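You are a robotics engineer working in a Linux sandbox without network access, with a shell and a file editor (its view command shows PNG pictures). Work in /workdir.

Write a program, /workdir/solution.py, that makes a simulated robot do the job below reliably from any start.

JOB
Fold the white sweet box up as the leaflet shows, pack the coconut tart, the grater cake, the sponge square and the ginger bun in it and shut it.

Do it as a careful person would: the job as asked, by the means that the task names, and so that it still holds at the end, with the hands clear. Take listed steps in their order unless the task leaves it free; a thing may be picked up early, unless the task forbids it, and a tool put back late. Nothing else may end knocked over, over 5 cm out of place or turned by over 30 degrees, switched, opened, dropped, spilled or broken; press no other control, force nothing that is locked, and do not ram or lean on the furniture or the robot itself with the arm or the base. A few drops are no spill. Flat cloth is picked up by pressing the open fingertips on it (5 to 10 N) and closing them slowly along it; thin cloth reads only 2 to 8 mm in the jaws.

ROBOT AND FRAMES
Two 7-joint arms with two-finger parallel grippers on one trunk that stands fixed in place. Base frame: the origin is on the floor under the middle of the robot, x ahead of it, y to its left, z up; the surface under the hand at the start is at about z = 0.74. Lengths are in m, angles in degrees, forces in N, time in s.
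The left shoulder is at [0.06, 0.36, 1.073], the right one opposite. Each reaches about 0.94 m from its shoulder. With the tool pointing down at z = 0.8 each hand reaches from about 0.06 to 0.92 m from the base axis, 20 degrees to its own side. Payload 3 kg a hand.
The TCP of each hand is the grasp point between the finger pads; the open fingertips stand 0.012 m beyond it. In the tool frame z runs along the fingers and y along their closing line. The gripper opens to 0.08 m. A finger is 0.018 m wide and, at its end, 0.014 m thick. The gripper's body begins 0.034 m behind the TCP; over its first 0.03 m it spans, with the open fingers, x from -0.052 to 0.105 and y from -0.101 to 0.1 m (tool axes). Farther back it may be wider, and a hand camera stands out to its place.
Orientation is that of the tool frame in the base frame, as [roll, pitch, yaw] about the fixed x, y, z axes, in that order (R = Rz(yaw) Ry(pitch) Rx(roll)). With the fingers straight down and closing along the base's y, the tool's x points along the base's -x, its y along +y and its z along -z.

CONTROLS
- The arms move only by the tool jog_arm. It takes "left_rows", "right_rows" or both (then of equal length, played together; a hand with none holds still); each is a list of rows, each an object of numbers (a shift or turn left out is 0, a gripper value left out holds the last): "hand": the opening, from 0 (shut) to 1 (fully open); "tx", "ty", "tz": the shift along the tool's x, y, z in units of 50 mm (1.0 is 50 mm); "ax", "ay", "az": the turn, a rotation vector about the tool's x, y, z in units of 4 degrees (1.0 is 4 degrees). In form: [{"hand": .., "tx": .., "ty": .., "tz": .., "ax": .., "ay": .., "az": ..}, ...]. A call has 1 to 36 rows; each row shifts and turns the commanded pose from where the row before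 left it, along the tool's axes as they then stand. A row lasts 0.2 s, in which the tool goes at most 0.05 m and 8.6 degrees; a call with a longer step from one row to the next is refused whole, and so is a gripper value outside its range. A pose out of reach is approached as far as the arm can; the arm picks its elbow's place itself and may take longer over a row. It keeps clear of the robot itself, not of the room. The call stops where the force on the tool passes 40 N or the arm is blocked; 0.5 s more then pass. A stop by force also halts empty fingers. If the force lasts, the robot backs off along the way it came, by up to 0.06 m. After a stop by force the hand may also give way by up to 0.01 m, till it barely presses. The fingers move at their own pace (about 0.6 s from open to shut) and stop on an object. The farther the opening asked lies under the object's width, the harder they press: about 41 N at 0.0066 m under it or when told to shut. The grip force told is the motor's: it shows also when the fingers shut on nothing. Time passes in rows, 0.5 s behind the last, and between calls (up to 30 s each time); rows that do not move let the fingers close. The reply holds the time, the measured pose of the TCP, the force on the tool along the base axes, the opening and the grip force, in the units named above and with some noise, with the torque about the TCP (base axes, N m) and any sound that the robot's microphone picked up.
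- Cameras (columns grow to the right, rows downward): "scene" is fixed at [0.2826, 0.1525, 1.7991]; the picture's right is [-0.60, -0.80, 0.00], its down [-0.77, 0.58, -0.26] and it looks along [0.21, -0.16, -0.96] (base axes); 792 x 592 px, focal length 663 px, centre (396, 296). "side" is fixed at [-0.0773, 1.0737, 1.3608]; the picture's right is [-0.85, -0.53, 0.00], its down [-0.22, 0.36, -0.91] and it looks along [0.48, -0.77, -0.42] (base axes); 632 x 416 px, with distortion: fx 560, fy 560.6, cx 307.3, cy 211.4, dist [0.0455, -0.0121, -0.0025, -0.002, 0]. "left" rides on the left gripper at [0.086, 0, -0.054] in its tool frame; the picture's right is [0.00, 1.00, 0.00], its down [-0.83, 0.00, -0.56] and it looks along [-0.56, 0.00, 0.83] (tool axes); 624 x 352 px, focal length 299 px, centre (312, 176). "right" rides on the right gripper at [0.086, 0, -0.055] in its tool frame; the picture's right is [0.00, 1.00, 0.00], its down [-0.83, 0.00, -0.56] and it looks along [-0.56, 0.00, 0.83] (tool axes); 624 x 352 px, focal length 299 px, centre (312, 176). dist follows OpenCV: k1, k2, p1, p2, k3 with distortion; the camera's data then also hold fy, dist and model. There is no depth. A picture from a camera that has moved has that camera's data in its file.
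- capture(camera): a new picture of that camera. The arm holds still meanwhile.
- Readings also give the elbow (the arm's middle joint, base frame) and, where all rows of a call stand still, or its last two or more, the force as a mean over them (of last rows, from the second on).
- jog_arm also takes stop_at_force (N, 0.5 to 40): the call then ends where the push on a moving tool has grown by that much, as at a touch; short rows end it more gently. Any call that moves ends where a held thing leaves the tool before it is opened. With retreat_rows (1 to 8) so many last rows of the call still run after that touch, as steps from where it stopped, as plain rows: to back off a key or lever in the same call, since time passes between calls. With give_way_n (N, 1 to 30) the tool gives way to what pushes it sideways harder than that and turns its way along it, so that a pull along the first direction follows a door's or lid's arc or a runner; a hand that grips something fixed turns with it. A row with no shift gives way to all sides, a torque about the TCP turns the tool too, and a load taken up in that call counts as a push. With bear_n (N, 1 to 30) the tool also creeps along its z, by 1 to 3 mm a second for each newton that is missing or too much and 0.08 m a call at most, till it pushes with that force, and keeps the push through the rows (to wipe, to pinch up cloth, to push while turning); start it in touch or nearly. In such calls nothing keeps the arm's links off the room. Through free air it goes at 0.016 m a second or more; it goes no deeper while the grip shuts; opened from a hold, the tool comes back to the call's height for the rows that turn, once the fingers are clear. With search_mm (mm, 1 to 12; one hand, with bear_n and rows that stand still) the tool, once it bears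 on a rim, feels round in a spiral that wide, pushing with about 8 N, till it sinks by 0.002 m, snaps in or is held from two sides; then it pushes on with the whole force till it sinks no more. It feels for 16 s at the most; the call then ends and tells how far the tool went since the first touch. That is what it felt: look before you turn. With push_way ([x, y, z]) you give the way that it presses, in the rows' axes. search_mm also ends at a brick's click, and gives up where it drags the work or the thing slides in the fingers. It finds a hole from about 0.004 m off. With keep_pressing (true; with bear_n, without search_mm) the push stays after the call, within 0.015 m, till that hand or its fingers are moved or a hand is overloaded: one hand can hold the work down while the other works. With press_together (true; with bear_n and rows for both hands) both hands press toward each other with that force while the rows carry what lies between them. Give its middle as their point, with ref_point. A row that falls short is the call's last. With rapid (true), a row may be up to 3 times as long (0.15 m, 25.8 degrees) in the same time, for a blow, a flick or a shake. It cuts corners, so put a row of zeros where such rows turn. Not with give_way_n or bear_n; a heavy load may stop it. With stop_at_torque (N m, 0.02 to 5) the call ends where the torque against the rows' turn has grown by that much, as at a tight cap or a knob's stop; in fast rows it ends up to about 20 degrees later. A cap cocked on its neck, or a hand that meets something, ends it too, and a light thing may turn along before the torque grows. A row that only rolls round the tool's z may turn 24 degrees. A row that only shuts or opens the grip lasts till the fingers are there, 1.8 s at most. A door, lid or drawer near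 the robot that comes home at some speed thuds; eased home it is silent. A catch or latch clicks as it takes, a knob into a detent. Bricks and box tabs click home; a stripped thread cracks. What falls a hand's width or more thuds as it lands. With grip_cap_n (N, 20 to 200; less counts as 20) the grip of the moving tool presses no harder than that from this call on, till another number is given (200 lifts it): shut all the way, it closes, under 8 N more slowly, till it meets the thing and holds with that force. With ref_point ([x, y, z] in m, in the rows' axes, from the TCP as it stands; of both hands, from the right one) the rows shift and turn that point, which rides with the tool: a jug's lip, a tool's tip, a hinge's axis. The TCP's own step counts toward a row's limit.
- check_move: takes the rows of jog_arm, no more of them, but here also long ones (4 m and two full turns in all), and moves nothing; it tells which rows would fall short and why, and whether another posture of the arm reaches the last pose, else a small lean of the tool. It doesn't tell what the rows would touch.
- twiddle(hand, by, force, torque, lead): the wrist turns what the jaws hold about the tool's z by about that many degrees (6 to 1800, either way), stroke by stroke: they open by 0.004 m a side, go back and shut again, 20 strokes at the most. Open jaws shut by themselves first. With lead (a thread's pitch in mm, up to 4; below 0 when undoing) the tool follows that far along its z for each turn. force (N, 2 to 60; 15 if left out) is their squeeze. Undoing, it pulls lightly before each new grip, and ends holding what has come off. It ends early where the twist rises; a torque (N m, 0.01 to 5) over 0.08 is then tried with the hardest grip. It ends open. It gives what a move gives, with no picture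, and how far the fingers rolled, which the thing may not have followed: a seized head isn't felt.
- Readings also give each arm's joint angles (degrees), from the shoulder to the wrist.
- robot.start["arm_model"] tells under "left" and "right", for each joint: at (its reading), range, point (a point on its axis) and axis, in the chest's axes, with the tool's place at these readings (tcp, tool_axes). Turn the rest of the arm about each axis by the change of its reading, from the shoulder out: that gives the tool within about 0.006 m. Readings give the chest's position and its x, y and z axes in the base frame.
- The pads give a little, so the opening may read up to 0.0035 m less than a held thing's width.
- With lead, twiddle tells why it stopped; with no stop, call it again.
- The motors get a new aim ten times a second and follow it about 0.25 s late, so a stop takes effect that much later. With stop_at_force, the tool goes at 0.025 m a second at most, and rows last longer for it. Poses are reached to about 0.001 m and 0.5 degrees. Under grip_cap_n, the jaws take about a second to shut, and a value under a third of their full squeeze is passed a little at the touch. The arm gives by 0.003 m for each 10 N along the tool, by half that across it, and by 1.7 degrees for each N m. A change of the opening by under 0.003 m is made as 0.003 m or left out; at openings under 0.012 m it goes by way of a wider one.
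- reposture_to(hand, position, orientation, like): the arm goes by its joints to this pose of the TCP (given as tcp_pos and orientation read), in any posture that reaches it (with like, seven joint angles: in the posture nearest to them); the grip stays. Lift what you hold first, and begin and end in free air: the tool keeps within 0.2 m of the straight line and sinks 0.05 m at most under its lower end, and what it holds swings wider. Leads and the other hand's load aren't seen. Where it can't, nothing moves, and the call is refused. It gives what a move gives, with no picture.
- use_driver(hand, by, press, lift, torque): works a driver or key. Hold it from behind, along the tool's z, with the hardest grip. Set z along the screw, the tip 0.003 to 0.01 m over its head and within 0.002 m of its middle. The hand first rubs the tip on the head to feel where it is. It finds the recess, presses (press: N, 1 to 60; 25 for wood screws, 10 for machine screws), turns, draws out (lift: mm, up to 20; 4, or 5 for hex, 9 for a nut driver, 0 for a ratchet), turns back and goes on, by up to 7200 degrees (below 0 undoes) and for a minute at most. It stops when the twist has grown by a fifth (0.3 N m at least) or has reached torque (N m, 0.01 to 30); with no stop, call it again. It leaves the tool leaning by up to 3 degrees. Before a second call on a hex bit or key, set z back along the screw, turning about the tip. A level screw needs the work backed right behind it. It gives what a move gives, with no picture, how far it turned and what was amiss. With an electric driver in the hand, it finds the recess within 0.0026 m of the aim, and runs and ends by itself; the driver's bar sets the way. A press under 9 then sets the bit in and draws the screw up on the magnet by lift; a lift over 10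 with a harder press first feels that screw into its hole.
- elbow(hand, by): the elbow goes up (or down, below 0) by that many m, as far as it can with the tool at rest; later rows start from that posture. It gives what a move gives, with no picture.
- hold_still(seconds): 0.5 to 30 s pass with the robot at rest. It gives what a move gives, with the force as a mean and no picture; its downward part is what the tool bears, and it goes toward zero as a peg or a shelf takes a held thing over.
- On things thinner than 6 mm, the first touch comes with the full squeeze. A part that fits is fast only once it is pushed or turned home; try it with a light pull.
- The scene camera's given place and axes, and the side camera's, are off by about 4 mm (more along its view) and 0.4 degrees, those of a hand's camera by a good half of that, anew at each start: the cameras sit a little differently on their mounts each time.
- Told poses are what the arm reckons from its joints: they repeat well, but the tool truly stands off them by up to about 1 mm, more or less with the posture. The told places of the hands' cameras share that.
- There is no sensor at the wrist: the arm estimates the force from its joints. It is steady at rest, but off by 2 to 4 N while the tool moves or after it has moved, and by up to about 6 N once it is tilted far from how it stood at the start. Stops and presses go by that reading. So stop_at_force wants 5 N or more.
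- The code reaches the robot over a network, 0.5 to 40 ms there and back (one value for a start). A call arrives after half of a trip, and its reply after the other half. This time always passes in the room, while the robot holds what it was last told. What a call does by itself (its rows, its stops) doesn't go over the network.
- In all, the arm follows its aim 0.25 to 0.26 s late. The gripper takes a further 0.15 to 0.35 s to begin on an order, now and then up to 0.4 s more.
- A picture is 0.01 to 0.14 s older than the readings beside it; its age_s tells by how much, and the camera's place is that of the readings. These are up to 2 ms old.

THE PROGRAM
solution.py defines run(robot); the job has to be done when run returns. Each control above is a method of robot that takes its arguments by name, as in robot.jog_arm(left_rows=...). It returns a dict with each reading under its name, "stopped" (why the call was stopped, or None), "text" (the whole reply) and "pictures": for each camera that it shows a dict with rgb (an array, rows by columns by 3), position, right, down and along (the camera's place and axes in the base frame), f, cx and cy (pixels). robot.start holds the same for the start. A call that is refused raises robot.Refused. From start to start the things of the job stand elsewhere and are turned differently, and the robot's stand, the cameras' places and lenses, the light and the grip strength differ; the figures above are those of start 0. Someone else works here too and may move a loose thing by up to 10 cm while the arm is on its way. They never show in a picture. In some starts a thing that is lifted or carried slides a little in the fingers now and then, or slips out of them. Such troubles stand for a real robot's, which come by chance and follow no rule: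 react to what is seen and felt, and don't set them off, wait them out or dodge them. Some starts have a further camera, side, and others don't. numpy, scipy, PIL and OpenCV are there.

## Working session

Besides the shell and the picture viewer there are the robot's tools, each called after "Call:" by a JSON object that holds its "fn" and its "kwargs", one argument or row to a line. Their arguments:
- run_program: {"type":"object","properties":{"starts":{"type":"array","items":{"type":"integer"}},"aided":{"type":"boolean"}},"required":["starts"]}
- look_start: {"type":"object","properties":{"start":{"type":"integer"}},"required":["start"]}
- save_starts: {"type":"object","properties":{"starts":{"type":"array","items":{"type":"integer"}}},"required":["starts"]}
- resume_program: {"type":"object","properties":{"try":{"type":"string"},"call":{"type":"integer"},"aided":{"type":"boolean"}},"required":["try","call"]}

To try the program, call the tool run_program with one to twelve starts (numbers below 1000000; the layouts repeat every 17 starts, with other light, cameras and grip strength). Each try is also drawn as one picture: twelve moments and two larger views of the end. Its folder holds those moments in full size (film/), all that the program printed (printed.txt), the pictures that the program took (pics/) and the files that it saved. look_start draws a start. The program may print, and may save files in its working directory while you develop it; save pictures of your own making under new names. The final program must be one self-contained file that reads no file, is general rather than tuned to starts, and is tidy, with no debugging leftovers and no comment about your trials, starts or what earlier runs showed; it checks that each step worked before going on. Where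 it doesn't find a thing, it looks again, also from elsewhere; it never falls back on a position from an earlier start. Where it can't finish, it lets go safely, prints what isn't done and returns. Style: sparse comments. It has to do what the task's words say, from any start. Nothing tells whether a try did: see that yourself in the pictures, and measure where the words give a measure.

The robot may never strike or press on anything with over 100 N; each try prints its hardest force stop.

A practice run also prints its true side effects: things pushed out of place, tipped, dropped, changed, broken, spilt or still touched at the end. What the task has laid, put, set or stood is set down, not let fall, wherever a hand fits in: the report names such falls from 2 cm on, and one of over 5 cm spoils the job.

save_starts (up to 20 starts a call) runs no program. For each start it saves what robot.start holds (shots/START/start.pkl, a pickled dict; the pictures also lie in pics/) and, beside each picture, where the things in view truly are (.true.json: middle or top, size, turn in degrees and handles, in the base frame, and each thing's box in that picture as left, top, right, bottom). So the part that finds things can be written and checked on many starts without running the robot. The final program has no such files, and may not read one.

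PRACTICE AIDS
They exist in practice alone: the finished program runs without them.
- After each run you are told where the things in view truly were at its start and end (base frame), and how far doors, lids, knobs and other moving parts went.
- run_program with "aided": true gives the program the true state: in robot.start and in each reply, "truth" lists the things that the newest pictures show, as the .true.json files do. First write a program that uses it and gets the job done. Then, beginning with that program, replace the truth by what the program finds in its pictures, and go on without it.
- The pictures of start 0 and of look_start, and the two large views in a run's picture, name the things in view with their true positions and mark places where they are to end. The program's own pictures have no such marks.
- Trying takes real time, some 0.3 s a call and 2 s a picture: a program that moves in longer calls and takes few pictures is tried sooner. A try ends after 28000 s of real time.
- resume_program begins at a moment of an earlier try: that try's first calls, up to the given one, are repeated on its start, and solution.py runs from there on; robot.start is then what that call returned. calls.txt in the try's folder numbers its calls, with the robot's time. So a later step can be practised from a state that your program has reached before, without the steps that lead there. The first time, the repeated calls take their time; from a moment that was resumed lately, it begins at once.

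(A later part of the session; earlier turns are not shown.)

```bash
cd /workdir; cat src/a_core.py
```

```text
"""Fold the sweet box, pack the four sweets and shut it.

Lengths are in mm, angles in degrees. Poses are (point, axes) pairs in the work frame: its origin is
on the table under the middle of the box's base, u runs across the blank, v toward the lid.
"""
from contextlib import suppress
from itertools import cycle, islice

import cv2
import numpy as np
from scipy.linalg import block_diag, cholesky
from scipy.spatial.transform import Rotation

HANDS = ('left', 'right')
CAMERAS = ('scene', *HANDS)
OTHER = {'left': 'right', 'right': 'left'}
SHORT_OF_IT = 'a pose was out of reach'


class Trouble(Exception):
    """A step did not go as planned."""


class OutOfReach(Trouble):
    """An arm fell short of a pose."""


def V(*a):
    return np.array(a, float)


def sind(a):
    return np.sin(np.radians(a))


def cosd(a):
    return np.cos(np.radians(a))


def spin(axis, a):
    """The turn about a unit axis, by one angle or by each of many."""
    K, a = np.cross(np.eye(3), axis), np.asarray(a, float)[..., None, None]
    return np.eye(3) + sind(a) * K + (1 - cosd(a)) * (K @ K)


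def Rx(a):
    return spin((1, 0, 0), a)


def Ry(a):
    return spin((0, 1, 0), a)


def Rz(a):
    return spin((0, 0, 1), a)


def span(a, b, step):
    """Even steps from a to b, without a."""
    return np.linspace(a, b, int(np.ceil(abs(b - a) / step)) + 1)[1:]


def tool(yaw, lean=0.0, roll=0.0):
    """Fingers down, closing along yaw + 90; the hand leans toward yaw, then rolls about the fingers."""
    return Rz(yaw) @ Ry(lean) @ np.diag([-1.0, 1.0, -1.0]) @ Rz(roll)


def at(point, offset, R):
    """The pose that puts the tool's point `offset` on `point`."""
    return V(*point) - R @ V(*offset), R


def moved(pose, du=0.0, dv=0.0, dz=0.0):
    return pose[0] + V(du, dv, dz), pose[1]


def about(pose, point, R):
    return V(*point) + R @ (pose[0] - V(*point)), R @ pose[1]


def between(a, b, n):
    turn = Rotation.from_matrix(a[1].T @ b[1]).as_rotvec()
    return [(a[0] + (b[0] - a[0]) * t, a[1] @ Rotation.from_rotvec(turn * t).as_matrix())
            for t in np.arange(1, n + 1) / n]


def pieces(a, b, step, turn):
    angle = np.degrees(Rotation.from_matrix(a[1].T @ b[1]).magnitude())
    return max(1, int(np.ceil(max(np.linalg.norm(b[0] - a[0]) / step, angle / turn) - 1e-6)))


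# ---------------------------------------------------------------- arm model (the left arm mirrors the right)

LINKS = [(0, 0, 0), (0, 0, -90), (0, 316, 90), (82.5, 0, 90), (-82.5, 384, -90), (0, 0, 90), (88, 0, 90)]
SIGN = V(1, 1, 1, -1, 1, -1, 1)
ZERO = V(0, 0, 0, 0, 0, 180, 45)
LOW = V(-164, -99, -164, 6, -164, -33, -209)
HIGH = V(164, 99, 164, 174, 164, 179, 119)
SHOULDER = V(60, -360, 1073)
MIRROR = {'left': V(1, -1, 1), 'right': V(1, 1, 1)}
FLANGE = np.block([[Rz(135), V(0, 0, 207)[:, None]], [V(0, 0, 0, 1)]])
PARK = V(-35, -5, 0, 125, 0, 55, -35)
CAPSULES = [(1, (0, 0, -70), (0, 0, 70), 62), (1, (0, 0, 0), (0, -190, 0), 60), (2, (0, 0, -120), (0, 0, -70), 58),
            (2, (0, 0, -70), (82, 55, 0), 56), (3, (0, 0, -58), (0, 0, 58), 56), (3, (0, 0, 55), (-82, 75, 0), 56),
            (4, (0, 0, -300), (0, 0, -220), 57), (4, (0, 15, -215), (0, 55, -150), 50),
            (4, (0, 70, -150), (0, 90, -20), 34), (4, (0, 45, 0), (0, 82, 0), 50), (5, (0, 0, -10), (0, 0, 15), 50),
            (5, (20, 0, 10), (88, 0, 5), 48), (5, (88, -25, 0), (88, 45, 0), 47), (6, (0, 0, 50), (0, 0, 75), 46),
            (6, (30, 30, 82), (58, 58, 82), 27), (7, (0, -75, -95), (0, 75, -95), 32),
            (7, (0, -78, -58), (0, 78, -58), 26), (7, (88, 0, -55), (30, 0, -88), 20),
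            (7, (-38, 0, -58), (-38, 0, -75), 22), (7, (0, -40, -3), (0, 40, -3), 15)]
BALLS = np.array([(link, *(V(*a) + (V(*b) - a) * t), 1, r) for link, a, b, r in CAPSULES
                  for t in np.linspace(0, 1, int(np.linalg.norm(V(*b) - a) / (0.8 * r)) + 2)])
BALL_LINK, BALL_R = BALLS[:, 0].astype(int), BALLS[:, 5]


def frames(q):
    t = np.radians(q * SIGN + ZERO)
    T = np.eye(4)
    T[:3, 3] = SHOULDER
    out = []
    for i, (a, d, twist) in enumerate(LINKS):
        c, s, ca, sa = np.cos(t[..., i]), np.sin(t[..., i]), cosd(twist), sind(twist)
        o = 0 * c
        A = np.stack([c, -s, o, o + a, s * ca, c * ca, o - sa, o - d * sa,
                      s * sa, c * sa, o + ca, o + d * ca, o, o, o, o + 1], -1)
        T = T @ A.reshape(*c.shape, 4, 4)
        out.append(T)
    return np.stack(out + [T @ FLANGE], -3)


def mirrored(hand, pose):
    m = MIRROR[hand]
    return pose[0] * m, pose[1] * np.outer(m, m)


def tool_pose(hand, q):
    T = frames(q)[7]
    return mirrored(hand, (T[:3, 3], T[:3, :3]))


def screws(hand, q):
    """For each joint, the turn w and shift v for one degree: a point p of the hand goes by w x p + v."""
    F, m = frames(q)[:7], MIRROR[hand]
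    w = np.radians(F[:, :3, 2] * SIGN[:, None] * m * m.prod())
    return np.hstack([w, np.cross(F[:, :3, 3] * m, w)])


def follow(hand, q, pose, rounds):
    """Least joint change from each posture in q to the pose, and how far each ends from it."""
    p, R = mirrored(hand, pose)
    for _ in range(rounds):
        F = frames(q)
        axes, tcp = F[:, :7, :3, 2] * SIGN[:, None], F[:, 7:, :3, 3]
        miss = np.hstack([(p - tcp[:, 0]) / 200,
                          Rotation.from_matrix(R @ F[:, 7, :3, :3].transpose(0, 2, 1)).as_rotvec()])
        J = np.concatenate([np.cross(axes, tcp - F[:, :7, :3, 3]) / 200, axes], 2)
        dq = (J @ np.linalg.solve(J.transpose(0, 2, 1) @ J + 1e-4 * np.eye(6), miss[..., None]))[..., 0]
        dq *= np.minimum(1, 0.4 / (np.abs(dq).max(1, keepdims=True) + 1e-9))
        q = np.clip(q + np.degrees(dq), LOW, HIGH)
    return q, 200 * np.linalg.norm(miss, axis=1)


def balls(hand, q):
    F = frames(np.asarray(q, float))[..., BALL_LINK, :3, :]
    return np.einsum('...ij,...j->...i', F, BALLS[:, 1:5]) * MIRROR[hand]


def arm_gap(A, B):
    """Least distance between two arms, each given by its balls."""
    d = (A * A).sum(-1)[..., :, None] + (B * B).sum(-1)[..., None, :] - 2 * A @ np.swapaxes(B, -1, -2)
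    return (np.sqrt(np.maximum(d, 0)) - BALL_R[:, None] - BALL_R).min((-1, -2))


def block_gap(P, blocks):
    """Distance from each point to the nearest of some blocks (centre, axes, half sizes)."""
    gap = np.full(P.shape[:-1], 1e3)
    for centre, axes, half in blocks:
        d = np.abs((P - centre) @ axes) - half
        gap = np.minimum(gap, np.linalg.norm(np.maximum(d, 0), axis=-1) + np.minimum(d.max(-1), 0))
    return gap


def solid_gap(P, blocks):
    """Least distance from an arm to some blocks and to the robot's columns."""
    foot = np.stack([P[..., 0] - SHOULDER[0], np.abs(P[..., 1]) + SHOULDER[1],
                     np.maximum(P[..., 2] - SHOULDER[2], 0)], -1)
    column = np.where(BALL_LINK >= 4, np.linalg.norm(foot, axis=-1) - 145, 1e3)
    return (np.minimum(column, block_gap(P, blocks)) - BALL_R).min(-1)


class Plan:
    """One way for a hand to go through a list of poses; room is the least margin on the way."""

    def __init__(self, hand, key, poses, path, body, room, cost):
        self.hand, self.key, self.poses, self.path, self.body = hand, key, poses, path, body
        self.room, self.cost = room, cost


class Arms:
    """Moves the two arms in the work frame."""

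    def __init__(self, robot):
        self.robot, self.last = robot, robot.start
        self.table, self.spot = 740.0, V(0, 0, 0)
        self.things, self.clicks = {}, 0
        self.barred, self.begun = {h: [] for h in HANDS}, dict.fromkeys(HANDS, PARK)
        self.fix = {camera: np.zeros(13) for camera in CAMERAS}
        self.aim = {h: self.measured(h) for h in HANDS}

    @property
    def origin(self):
        return V(*self.spot[:2], self.table)

    @property
    def axes(self):
        return Rz(self.spot[2])

    def blocks(self, but=()):
        """What stands on the table."""
        return [block for name, block in self.things.items() if name not in but]

    def measured(self, hand):
        axes = Rotation.from_euler('xyz', self.last[hand + '_orientation'], degrees=True).as_matrix()
        return 1000 * V(*self.last[hand + '_tcp_pos']), axes

    def joints(self, hand):
        return V(*self.last[hand + '_joint angles'])

    def width(self, hand):
        return 1000 * self.last[hand + '_width']

    def force(self, hand):
        return self.axes.T @ V(*self.last[hand + '_ft_force'])

    def world(self, pose):
        return self.origin + self.axes @ pose[0], self.axes @ pose[1]

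    def local(self, pose):
        return self.axes.T @ (pose[0] - self.origin), self.axes.T @ pose[1]

    def true(self, hand, pose, sign=1, q=None):
        """Where the tool truly is at a pose that the arm tells; with sign -1, the other way round."""
        w, v = np.split(sign * self.fix[hand][6:] @ screws(hand, self.joints(hand) if q is None else q), 2)
        return pose[0] + np.cross(w, pose[0]) + v, Rotation.from_rotvec(w).as_matrix() @ pose[1]

    def pose(self, hand):
        return self.local(self.true(hand, self.aim[hand]))

    def lag(self, hand):
        """How far the tool is pushed off its aim."""
        return self.axes.T @ (self.measured(hand)[0] - self.aim[hand][0])

    def height(self, hand):
        return (self.pose(hand)[0] + self.lag(hand))[2]

    def call(self, name, **arguments):
        try:
            reply = getattr(self.robot, name)(**arguments)
        except self.robot.Refused as refusal:
            raise Trouble(f'{name} was refused: {refusal}') from None
        self.last = {**self.last, **reply}
        self.clicks += sum(line.count('click') for line in reply['text'].splitlines() if line.startswith('heard'))
        return reply

    def wait(self, seconds):
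        self.call('hold_still', seconds=seconds)

    def move(self, ways, step=40, turn=7, widths=None):
        """Take each hand through its list of poses; go on after a stop for a lost hold unless the jaws are empty."""
        ways, widths = {h: [self.true(h, self.world(p), -1) for p in way] for h, way in ways.items()}, widths or {}
        holding = [h for h in ways if h not in widths and self.width(h) > 1.2]
        for _ in range(5):
            path, fault = self.split(ways, step, turn), None
            while path and not fault:
                fault = self.jog(path[:36], widths)
                path = path if fault else path[36:]
            if not fault:
                return
            if fault != SHORT_OF_IT and ('left the tool' not in fault or any(self.width(h) < 1.2 for h in holding)):
                break
            ways = {h: [poses[h] for poses in self.remainder(path)] for h in ways}
            widths = {h: width for h, width in widths.items() if not width or abs(self.width(h) - width) > 3}
        if fault != SHORT_OF_IT:
            raise Trouble(fault)
        for hand in ways:
            self.barred[hand].append(self.begun[hand])
        raise OutOfReach(fault)

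    def split(self, ways, step, turn):
        """Short straight pieces that the hands go through together."""
        ways, path = {h: [self.aim[h], *way] for h, way in ways.items()}, []
        for i in range(1, max(map(len, ways.values()))):
            legs = [(way[min(i - 1, len(way) - 1)], way[min(i, len(way) - 1)]) for way in ways.values()]
            n = max(pieces(*leg, step, turn) for leg in legs)
            path += [dict(zip(ways, poses)) for poses in zip(*[between(*leg, n) for leg in legs])]
        return path

    def remainder(self, path):
        """What is left of a path from where the hands have stopped."""
        left = [sum(pieces(self.aim[h], pose, 0.1, 0.1) for h, pose in poses.items()) for poses in path[:36]]
        return path[min(int(np.argmin(left)) + 1, len(path) - 1):]

    def jog(self, path, widths):
        rows = {h + '_rows': [] for h in path[0]}
        for poses in path:
            for h, (p, R) in poses.items():
                p0, R0 = self.aim[h]
                row = np.r_[R0.T @ (p - p0) / 50, Rotation.from_matrix(R0.T @ R).as_rotvec(degrees=True) / 4]
                row = dict(zip(('tx', 'ty', 'tz', 'ax', 'ay', 'az'), map(float, row)))
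                rows[h + '_rows'].append({**row, 'hand': float(widths[h]) / 80} if h in widths else row)
                self.aim[h] = p, R
        try:
            reply = self.call('jog_arm', **rows)
            fault = reply['stopped'] or ('out of reach' in reply['text'] and SHORT_OF_IT)
        except Trouble as trouble:
            fault = str(trouble)
        if fault:
            self.aim.update({h: self.measured(h) for h in path[0]})
        return fault

    def go(self, hand, *poses, width=None, **pace):
        self.move({hand: poses}, widths=None if width is None else {hand: width}, **pace)

    def shift(self, hand, du=0.0, dv=0.0, dz=0.0, **pace):
        self.go(hand, moved(self.pose(hand), du, dv, dz), **pace)

    def grip(self, hand, width):
        with suppress(OutOfReach):
            self.go(hand, self.pose(hand), width=width)

    def plans(self, hand, variants, near=()):
        """All workable postures for each variant, a list of poses under some key; earlier ones are preferred."""
        found, blocks = [], self.blocks(but=('tray', 'lid', *near))
        for rank, (key, poses) in enumerate(variants.items()):
            way = [self.world(p) for p in poses]
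            x, y, _ = way[0][0] * MIRROR[hand] - SHOULDER
            seeds = [(np.degrees(np.arctan2(y, x)) - 0.7 * swivel, 35, swivel, 100, 0, 50, roll)
                     for swivel in (-75, -50, -25, 0, 25, 50, 75) for roll in (-160, -45, 70)]
            q, miss = follow(hand, np.vstack([seeds, self.joints(hand)]), way[0], 22)
            q = q[miss < 1]
            for posture in self.barred[hand]:
                q = q[np.abs(q - posture).max(1) > 15]
            q = q[np.unique(np.round(q / 8), axis=0, return_index=True)[1]]
            if not len(q):
                continue
            path, worst = [q], np.zeros(len(q))
            for a, b in zip(way, way[1:]):
                for pose in between(a, b, pieces(a, b, 70, 20)):
                    q, miss = follow(hand, q, pose, 4)
                    path.append(q)
                    worst = np.maximum(worst, miss)
            path = np.stack(path, 1)
            body = balls(hand, path)
            slack = np.minimum(path - LOW, HIGH - path).min(-1)
            spare = np.interp(path[..., 3], (32, 41, 48, 70), (0, 4, 16, 60))
            low = (body[..., 2] - BALL_R)[..., BALL_LINK < 7].min(-1) - self.table - 50
            room = np.minimum.reduce([4 * (slack - 2), spare, low, 2 * solid_gap(body, blocks)]).min(1)
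            change = np.abs(path[:, 0] - self.joints(hand)) @ V(1, 1, 1, 1, 1, 1, 0.4)
            cost = min(2, 12 / len(variants)) * rank + 0.03 * change + 0.04 * np.abs(path[:, 0, [2, 4]]).sum(1)
            found += [Plan(hand, key, poses, *f) for f, w in zip(zip(path, body, room, cost), worst) if w < 1]
        return sorted((p for p in found if p.room > 0), key=lambda p: -self.merit(p.room, p.cost))

    @staticmethod
    def merit(room, cost):
        return min(room, 40) - cost

    def choose(self, variants, hands=HANDS, busy=False, near=()):
        """The best plan for a job of one hand; with busy, the other hand has to stay where it is."""
        found = []
        for hand in hands:
            there = balls(OTHER[hand], self.joints(OTHER[hand]) if busy else PARK)
            for plan in self.plans(hand, variants, near):
                plan.room = min(plan.room, arm_gap(plan.body, there).min() - 10)
                found += [plan] * int(plan.room > 0)
        if not found:
            raise Trouble('no posture reaches the work')
        return max(found, key=lambda p: self.merit(p.room, p.cost))

    def choose_pair(self, hand, own, *others, together=False):
        """The best plans for one hand that holds the work and for each job of the other hand meanwhile."""
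        holds = self.plans(hand, own)
        jobs = [self.plans(OTHER[hand], variants) for variants in others if holds]
        best, top = None, -np.inf
        for hold in holds:
            if self.merit(hold.room, hold.cost) <= top:
                break
            works = [self.partner(hold, plans, together) for plans in jobs]
            room = min([hold.room] + [room for room, _ in works])
            merit = self.merit(room, hold.cost + np.mean([work.cost for _, work in works])) if room > 0 else -np.inf
            if merit > top:
                best, top = (room, [hold] + [work for _, work in works]), merit
        if best is None:
            raise Trouble('no two postures reach the work together')
        for plan in best[1]:
            plan.room = best[0]
        return best[1]

    def partner(self, hold, plans, together):
        """Which of the plans goes best with the other hand's, and the room that they leave."""
        def moments(plan):
            return plan.body[np.linspace(0, len(plan.body) - 1, 5).round().astype(int)]

        best, top = (0, None), -np.inf
        for plan in plans:
            if self.merit(plan.room, plan.cost) <= top:
                break
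            gap = arm_gap(moments(plan), moments(hold)) if together else arm_gap(plan.body, hold.body[-1])
            room = min(plan.room, gap.min() - 10)
            if room > 0 and self.merit(room, plan.cost) > top:
                best, top = (room, plan), self.merit(room, plan.cost)
        return best

    def route(self, hand, goal):
        """Postures to pass on the way to goal, and the least clearance."""
        start, other = self.joints(hand), balls(OTHER[hand], self.joints(OTHER[hand]))
        t = np.linspace(0, 1, 13)[:, None]

        def offset(q, dy, dz):
            p, R = tool_pose(hand, q)
            return follow(hand, q[None], (p + V(0, -dy, dz) * MIRROR[hand], R), 8)[0][0]

        def clearance(way):
            P = balls(hand, np.vstack([a + (b - a) * t for a, b in zip(way, way[1:])]))
            gaps = arm_gap(P, other) - 10, solid_gap(P, self.blocks())
            return min(g.min() + max(0, 25 - min(g[0], g[-1])) for g in gaps)

        ways = [[], [offset((start + goal) / 2, 0, 100)], [offset(start, 0, 120), offset(goal, 0, 120)],
                [offset(start, 150, 30), offset(goal, 150, 30)], [PARK],
                [offset(start, 0, 150), PARK, offset(goal, 0, 150)],
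                [offset(start, 150, 80), PARK, offset(goal, 150, 80)]]
        rated = [(way + [goal], clearance([start] + way + [goal])) for way in ways]
        return max(rated, key=lambda r: min(r[1], 20) - len(r[0]))

    def travel(self, hand, goal, pose=None):
        """Go through free air to a posture, and to the pose that goes with it."""
        way, clearance = self.route(hand, goal)
        if clearance < 0:
            raise Trouble('no clear way for the arm')
        for q in way:
            start = self.joints(hand)
            n = int(np.abs((q - start) * V(1, 1, 1, 1, 1, 1, 0.3)).max() // 70) + 1
            for k in range(1, n + 1):
                like = start + (q - start) * k / n
                last = pose and q is goal and k == n
                p, R = self.true(hand, self.world(pose), -1, like) if last else tool_pose(hand, like)
                try:
                    reply = self.call('reposture_to', hand=hand, position=(p / 1000).tolist(), like=like.tolist(),
                                      orientation=Rotation.from_matrix(R).as_euler('xyz', degrees=True).tolist())
                finally:
                    self.aim[hand] = self.measured(hand)
                if reply['stopped']:
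                    raise Trouble(reply['stopped'])
                self.aim[hand] = p, R

    def park(self, hand):
        if np.abs(self.joints(hand) - PARK).max() > 5:
            self.travel(hand, PARK)

    def park_both(self):
        for hand in sorted(HANDS, key=lambda hand: -self.route(hand, PARK)[1]):
            self.park(hand)

    def start(self, plan, busy=False):
        """Bring the hand to the plan's first pose, with the other hand out of its way unless that is busy."""
        other = OTHER[plan.hand]
        if not busy and (arm_gap(plan.body, balls(other, self.joints(other))).min() < 60
                         or self.route(plan.hand, plan.path[0])[1] < 20):
            self.park(other)
        self.begun[plan.hand] = plan.path[0]
        try:
            self.travel(plan.hand, plan.path[0], plan.poses[0])
        except Trouble:
            self.barred[plan.hand].append(plan.path[0])
            raise
        return plan.hand
```

```bash
cd /workdir; sed -n 1,420p src/d_steps.py
```

```text
# ---------------------------------------------------------------- poses on the box
# A "ways" function gives the variants of one hand's job: for each key, the poses that it has to pass.

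def gaze(point, yaw, distance, lean=0.0):
    """The pose from which the hand's camera looks at a point, facing yaw."""
    return at(point, LENS + distance * V(-0.56, 0, 0.83), tool(yaw, lean))


def foot(u, v, z, R, width=0):
    """The pose with the lowest corner of the fingertips at height z and their middle over (u, v)."""
    drop = 9 * abs(R[2, 0]) + (width / 2 + 14) * abs(R[2, 1])
    return at((u, v, z + drop), (0, 0, 12), R)


LOW_CARRY = 58


def raised(pose, z=LOW_CARRY):
    return V(*pose[0][:2], z), pose[1]


def from_above(*poses, height=70):
    return [moved(poses[0], dz=height), *poses]


def hold_ways(places, yaws, leans, width=70, z=3):
    """Ways to press the card down with the fingertips."""
    return {(u, v, yaw, lean, roll): from_above(foot(u, v, z, tool(yaw, lean, roll), width))
            for u, v in places for yaw in yaws for lean, roll in leans}


class Crease:
    """A crease on the table at (u, v), whose panel lies toward yaw when flat; roll turns the hand round."""

    def __init__(self, u, v, yaw, length, roll=0):
        self.point, self.axes, self.length, self.roll = V(u, v, 1.5), Rz(yaw), length, roll

    def pose(self, out, up, lean, across=0.0, depth=12.0):
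        """The jaws close across the crease; (out, up) is where the point (across, depth) of the tool goes."""
        lean = Ry(lean)
        p = V(out, 0, up) - lean @ V(across, 0, -depth)
        return self.point + self.axes @ p, self.axes @ lean @ tool(-90, 0, self.roll)

    def pad(self, a, squeeze):
        """The outer pad of the open jaws pressing on the panel's edge."""
        return self.pose(self.length * cosd(a) + 1.5 * sind(a) - squeeze, self.length * sind(a) - 3.5, 3, 37)

    def bite(self, a, lean, depth):
        """The panel's edge between the jaws, which need not lie along it."""
        slant = abs(90 - lean - a)
        r = self.length - (depth + 3 * sind(slant)) / cosd(slant) / 2
        return self.pose(r * cosd(a), r * sind(a), lean, 0, 12 - depth / 2)

    def pinch(self, a, depth=11):
        return moved(self.bite(a, 90 - a, depth), dz=2)

    def lay(self, a, lean, push, width, r):
        """The outer fingertip on the back of a panel that is bent far over."""
        return self.pose(r * cosd(a) + 1.5 * sind(a), r * sind(a) - 1.5 * cosd(a) - push, lean, width / 2)


ROLLS = (0, 180)


def side(s, roll, v=0):
    return Crease(81.5 * s, v, 90 - 90 * s, 48.5, roll)


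def front_end(roll):
    return Crease(0, -135.5, -90, 52.5, roll)


def front_wall(roll, v, z, across=0.0, lean=0.0):
    return Crease(0, 0, -90, 0, roll).pose(-v, z - 1.5, lean, across)


def flap(roll):
    return Crease(0, 298, 90, 40, roll)


def wing(s, roll):
    return Crease(77 * s, 235, 90 - 90 * s, 41, roll)


def stroke_ways():
    return {r: from_above(c.pad(0, -6), c.pad(0, 7), c.pad(50, 2)) for r in ROLLS for c in [side(1, r, 25)]}


def flip_ways(s):
    return {(r, top): from_above(c.bite(22, 22, 11), c.pinch(70), c.pinch(top))
            for top in (122, 110) for r in ROLLS for c in [side(s, r)]}


def tilted(crease, a):
    """The far side is held upright and lifted, so that the base turns up about the near side's crease."""
    return moved(crease.pinch(90), 163 * (cosd(a) - 1), 0, 163 * sind(a))


def tilt_ways():
    return {r: from_above(c.pinch(70), c.pinch(90), tilted(c, 46)) for r in ROLLS for c in [side(1, r, 22)]}


def overfold_pose(s, yaw, a):
    """The shut fingers push a side far over."""
    u = 81.5 + (14 if yaw % 180 else 9) + 39 * cosd(a) + 1.5 * sind(a)
    return V(s * u, 10, 13.5 + 39 * sind(a) - 1.5 * cosd(a)), tool(yaw)


def overfold_ways(s, start=75):
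    return {yaw: from_above(moved(way[0], 32 * s, 0, -6), *way)
            for yaw in (90, -90, 0, 180) for way in [[overfold_pose(s, yaw, a) for a in (start, 110, 166)]]}


EAR_TOP = {1: 158, -1: 108}


def ear_pose(s, e, roll, a, upright=86, lift=0):
    """The jaws, from above, on the ear at side s and end e."""
    name = f'{SIDES[s]} {ENDS[e]} ear'
    grasp = astride(s * (109 + e + lift), e * (129.5 + 4 * e), 90 - 90 * s, roll)
    return riding(name, {SIDES[s] + ' side': upright, name: a}, grasp)


def ear_ways(s, e, a=-5, side_angle=86):
    """The hand leans with a side that has sagged, or else stands it up."""
    return {(r, up): [ear_pose(s, e, r, a, up, 60)] + [ear_pose(s, e, r, b, up) for b in (a, 75, EAR_TOP[e])]
            for up in (min(side_angle, 86), 86) for r in (90, -90)}


def end_pose(roll, front, top, inner, depth):
    """The jaws on the end of the front wall's strip."""
    angles = {'front': front, 'top': top, 'inner': inner}
    return moved(riding('inner', angles, astride(0, depth - 188, -90, roll + 90)), dz=1)


# the angles of the front, top and inner creases that the held strip is led through, and the depth of the grip
FLIPPED, TOP_SET, WALL_SET, EASED = V(0, 68, 0, 11), V(0, 145, -38, 11), V(76, 34, 0, 25), V(44, 46, 0, 25)


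def front_ways():
    return {r: from_above(c.pad(0, -5), c.pad(0, 7), c.bite(25, 22, 11),
                          *[end_pose(r, *angles) for angles in (FLIPPED, TOP_SET, WALL_SET)])
            for r in ROLLS for c in [front_end(r)]}


# the front wall's angle and the bend of the strip beyond it, as the strip is pushed over
ROLL_OVER = [(30, 60), (46, 72), (60, 84), (72, 94)]
# the place (v, z) of the outer fingertip, the opening and the lean, as the strip is hooked down
HOOK_DOWN = [(-102, 45, 46, 14), (-94, 42, 38, 17), (-89, 39, 31, 18), (-89, 33, 30, 12), (-89, 27, 30, 5)]


def roll_pose(roll, front, bend):
    """The back of the inner finger on the strip's end."""
    top = min(bend - 14, 90)
    _, v, z = spot_on('inner', {'front': front, 'top': top, 'inner': bend - top}, 0, -180, 0)
    return front_wall(roll, v - 14 * (front + bend < 180), z, -26)


def hook_pose(roll, v, z, width, lean):
    """The outer finger holds the wall up while the inner one takes the strip down."""
    return front_wall(roll, v, z, width / 2, lean)


def roll_ways(front=35, bend=51):
    return {r: from_above(moved(roll_pose(r, front, bend), dv=-16), roll_pose(r, *ROLL_OVER[-1]),
                          hook_pose(r, *HOOK_DOWN[2]), front_wall(r, -83.5, 5), height=45) for r in ROLLS}


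def gather_ways():
    """Ways for the outer finger to stand the wall up again when its strip has sprung back."""
    return {r: from_above(hook_pose(r, -130, 33, 76, 10), hook_pose(r, -90, 40, 76, 12),
                          front_wall(r, -83.5, 5), height=45) for r in ROLLS}


def tipped(pose, a, lift=0.0):
    """The pose when the tray is tipped about its front edge."""
    return moved(about(pose, (0, -88, 0), Rx(a)), dz=lift)


def tray_ways(tip=30):
    """Ways to hold the tray by its front wall."""
    return {(r, lean): from_above(g, tipped(g, tip, tip), g) for lean in (0, 20) for r in ROLLS
            for g in [about(front_wall(r, -83.5, 27.5), (0, -83.5, 40), Ry(-lean))]}


UPRIGHT = V(86, 4, -14)


def flap_pose(roll, back, lid, bend, tip=0, out=0):
    """The jaws on the flap."""
    grasp = astride(0, 323 + out, 90, roll + 90)
    return tipped(riding('flap', {'back': back, 'lid': lid, 'flap': bend}, grasp), tip, tip)


def flap_ways(back=-3, lid=0, bend=0, tip=30):
    return {r: [flap_pose(r, back, lid, bend, tip, 50), flap_pose(r, back, lid, bend, tip), flap_pose(r, *UPRIGHT),
                c.pinch(70, 15), c.pinch(122, 15), c.pose(-30, 5, 0)] for r in ROLLS for c in [flap(r)]}


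def wing_ways(s):
    return {r: [c.pose(35, 130, 0), c.pinch(70, 15), c.pinch(122, 15)] for r in ROLLS for c in [wing(s, r)]}


def behind(total, tip=0):
    """The shut fingers on the outside of the lid, which stands at the angle `total` to the base."""
    R = tool(90, np.interp(total + tip, (35, 55, 90, 130, 180), (55, 45, 30, 22, 8)))
    lid = np.interp(total, (0, 40, 90, 140, 180), (0, 8, 20, 50, 90))
    r = np.interp(total, (0, 90, 140, 180), (130, 148, 140, 135))
    p, P = tipped(riding('lid', {'back': total - lid, 'lid': lid}, (V(0, 135.5 + r, 0), np.eye(3))), tip, tip)
    return at(p - 9 * abs(P[:, 2] @ R[:, 0]) * P[:, 2], (0, 0, 12), R)


def raise_ways(start, tip, top):
    first = behind(start, tip)
    return {0: [moved(first, dv=75, dz=30), first, behind(start + 25, tip), behind(70), behind(top)]}


def rim_ways():
    return {0: from_above(at((0, -88, 51), (0, 0, 12), tool(-90, 35, 180)))}


def cheek(s, back, lid, u, lean):
    """A corner of the shut fingertips on a wing, at the distance u from the middle."""
    R = tool(90 - 102 * s, lean, 180)
    corner = np.sign(R.T @ V(-s, -0.01, 0)) * V(9, 14, 0) + V(0, 0, 12)
    return at(spot_on('lid', {'back': back, 'lid': lid}, s * u, 263.5, 23.5), corner, R)


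LID_PATH = [(62, 28), (75, 36), (82, 46), (86, 58), (88, 72), (89, 77)]


def cheek_ways(s, back=43, lid=17):
    return {lean: from_above(cheek(s, back, lid, 115, lean), cheek(s, back, lid, 77, lean), cheek(s, 80, 40, 77, lean),
                             cheek(s, 88, 72, 77, lean), height=40) for lean in (22, 15)}


def lid_press(lid, yaw):
    return at(spot_on('lid', {'back': 90, 'lid': lid}, 0, 270.5, 0), (0, 0, 12), tool(yaw))


def press_ways(lid=67):
    return {yaw: from_above(lid_press(lid, yaw), lid_press(90, yaw), height=55) for yaw in (0, 180, 90, -90)}


def place_ways():
    return {yaw: [(V(u, 36, z), tool(yaw + 90 * (u < 0))) for u in (34, -34) for z in (110, 23)] for yaw in [45]}


# stage: (the hand that holds, its ways, the ways of each job of the other hand)
PAIRS = {'stroke': ('right', hold_ways([(-45, -45)], (225, 250, 200), [(25, 180), (35, 180)]), stroke_ways()),
         'tilt': ('right', hold_ways([(-104, -45)], (225, 200), [(25, 180)], 0), tilt_ways()),
         'back': ('right', hold_ways([(0, -174)], [-90], [(10, 0), (5, 180)]),
                  *[ways for s in SIDES for ways in (overfold_ways(s), ear_ways(s, 1))]),
         'front': ('left', hold_ways([(0, 126)], [90], [(18, 180), (25, 0)]),
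                   ear_ways(1, -1), ear_ways(-1, -1), front_ways(), roll_ways()),
         'lid': ('right', tray_ways(), flap_ways(), wing_ways(1), wing_ways(-1), raise_ways(-22, 30, 100)),
         'bend': ('right', rim_ways(), raise_ways(20, 0, 135)),
         'shut': ('right', cheek_ways(-1), cheek_ways(1))}
SINGLES = {'far flip': (flip_ways(1), HANDS), 'near flip': (flip_ways(-1), HANDS), 'pack': (place_ways(), ['right'])}


# ---------------------------------------------------------------- handling the card

class Hands(Eyes):
    """Moves that several steps share."""

    def peek(self, hands, point, yaws, distance=330, leans=(0, 20, -12)):
        """Bring a hand's camera to bear on a point of the work frame, with the fingers out of its way."""
        ways = {(yaw, lean): [gaze(point, yaw, distance, lean)] for yaw in yaws for lean in leans}
        hand = self.start(self.choose(ways, hands))
        if self.width(hand) < 60:
            self.grip(hand, 76)
        return hand

    def arrive(self, plan):
        """Go to the plan's first pose and look again from there; a held box may also be checked by the other cameras."""
        hand = self.start(plan, busy=self.holder is not None)
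        try:
            shift = self.look(hand, self.holder or 'scene')
        except Trouble:
            if not self.holder:
                raise
            shift = self.look(self.holder, 'scene')
        if shift > 20:
            raise Trouble('the box has been moved')
        return hand

    def begin(self, ways):
        """Choose a way for a job of the free hand, or of either, and go there; gives the hand and the way's key."""
        plan = self.choose(ways, [OTHER[self.holder]], True) if self.holder else self.choose(ways)
        return self.arrive(plan), plan.key

    def pair(self, stage):
        return self.choose_pair(*PAIRS[stage], together=stage == 'shut')

    def hold_down(self, stage, width=70, depth=8):
        plan = self.pair(stage)[0]
        hand = self.arrive(plan)
        self.grip(hand, width)
        self.go(hand, moved(plan.poses[-1], dz=6))
        self.holder = hand
        self.go(hand, moved(plan.poses[-1], dz=-depth), step=3)
        self.st('hold', hand)  #D
        if self.lag(hand)[2] < depth / 3:
            raise Trouble('the fingers do not bear on the card')

    def seize(self, hand, pose, thickness=2, opening=32, back=35):
        """Come in along the fingers and shut them on the card."""
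        self.go(hand, (pose[0] - back * pose[1][:, 2], pose[1]), width=opening)
        self.wait(0.5)
        self.go(hand, pose, step=15)
        self.grip(hand, 0)
        self.st('seize', hand)  #D
        self.feel(hand, thickness)

    def feel(self, hand, thickness=2, slant=2.5):
        if not thickness - 1.2 < self.width(hand) < thickness + slant:
            raise Trouble('the card is not in the jaws')

    def let_go(self, hand, height=70):
        """Free the hand from the card and lift it."""
        if 1 < self.width(hand) < 20:
            self.grip(hand, self.width(hand) + 20)
        elif self.pose(hand)[0][2] > 280:
            return
        p, R = self.pose(hand)
        p = p - 22 * R[:, 2]
        for rise, step in ((0, 6), (height - 20, 40)):
            with suppress(OutOfReach):
                self.go(hand, (p + V(0, 0, rise), R), step=step)
        self.holder = None if hand == self.holder else self.holder

    def withdraw(self):
        """Let go of everything and put both arms aside."""
        for hand in sorted(HANDS, key=lambda hand: hand == self.holder):
            self.let_go(hand)
        self.holder = None
        self.park_both()

    def all_round(self):
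        """Let go, and take pictures of the box from above and from either end."""
        self.withdraw()
        views = self.views('scene')
        for hand, yaws in zip(HANDS, ((-40, -70), (50, 20))):
            with suppress(Trouble):
                views += self.views(self.peek([hand], (0, 40, 20), yaws, 400))
        return views

    def check(self, name, low, high, *cameras, loose=(), views=None):
        """Look at a crease that has been worked; it has to rest between two angles."""
        self.look(*cameras, loose=(name, *loose), views=views)
        if not low < self.angles[name] < high:
            raise Trouble(f'the {name} rests at {self.angles[name]:.0f} degrees')

    def drag(self, hand, crease, top, push):
        """Press a pad on a flat panel's edge till the arm gives by `push`, and take it up; gives the pad's offset."""
        squeeze = push + 1.3
        self.go(hand, crease.pad(0, -3), step=3)
        for a in (0, *span(0, min(top, 24), 4), *span(min(top, 24), top, 8)):
            self.go(hand, crease.pad(a, squeeze), step=2.5)
            'drag' in PEEK and self.st('drag %d %.1f' % (a, squeeze), *HANDS)  #D
            squeeze += np.clip(np.interp(a, (16, 28), (push, 2.2)) - self.lag(hand) @ crease.axes[:, 0], -1.5, 1)
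        return squeeze

    def stroke(self, hand, crease, top, push=3.2):
        """Raise a flat panel by its edge; True if that stayed on the pad.

        Eased down from a first small lift, the edge stays just off the table, so that the pad gets under its corner."""
        self.grip(hand, 74)
        self.go(hand, moved(crease.pad(0, -5), dz=6))
        self.go(hand, crease.pad(0, -4), step=3)
        self.st('table', hand)  #D
        crease.point[2] += np.clip(self.lag(hand)[2] - 2, -1.5, 2)
        squeeze = self.drag(hand, crease, 8, push)
        self.go(hand, crease.pad(4, squeeze), step=2)
        self.go(hand, crease.pad(4, -3), step=2)
        self.st('prelude', hand)  #D
        squeeze = self.drag(hand, crease, top, push)
        self.wait(1.5)
        self.st('stroke', hand)  #D
        held = self.last[hand + '_grip_force'] > 1.2
        self.go(hand, crease.pad(top, min(squeeze, 1)), crease.pad(top * 0.7, -1), crease.pad(top * 0.4, -7), step=6)
        self.shift(hand, dz=50)
        return held

    def flip(self, hand, crease, a):
        """Shut the jaws on a slightly raised panel and lift, so that it turns up between them."""
        lean = min(22, a) if a < 45 else max(90 - a, -20)
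        depth = min(11, (crease.length * sind(a) - 1.5 - 14 * sind(lean)) / cosd(lean))
        self.grip(hand, 34)
        self.go(hand, moved(crease.bite(a, lean, depth), dz=8))
        self.go(hand, crease.bite(a, lean, depth), step=3)
        self.grip(hand, 0)
        self.st('shut', hand)  #D
        self.go(hand, *[moved(crease.bite(b, lean, depth), dz=1) for b in span(a - 1, 90 - lean, 10)], step=6)
        self.wait(0.5)
        self.st('flip', hand)  #D
        self.feel(hand, slant=8)
        return 90 - lean, depth

    def swing(self, hand, crease, a, b, depth=11):
        self.go(hand, *[crease.pinch(c, depth) for c in span(a - 0.1, b, 5)], step=8, turn=5)

    def bend(self, hand, crease, a, top, depth=11):
        """Bend a held panel over, let the crease take a set and ease the panel back; gives its likely angle."""
        self.swing(hand, crease, a, top, depth)
        self.wait(4)
        self.st('bent', hand)  #D
        self.feel(hand, slant=8)
        self.swing(hand, crease, top, 0.6 * top, depth)
        self.let_go(hand)
        return 0.59 * top - 3

    # ------------------------------------------------------------ finding room on the table

    def clearance(self, spot, overhang=15):
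        """How far the box would be there from other things, and from hanging too far over the table's edge."""
        P = np.vstack([(C + np.roll(C, 1, 0) * t) / (1 + t) for C in corners(self.angles).values() for t in (0, 0.5, 2)])
```

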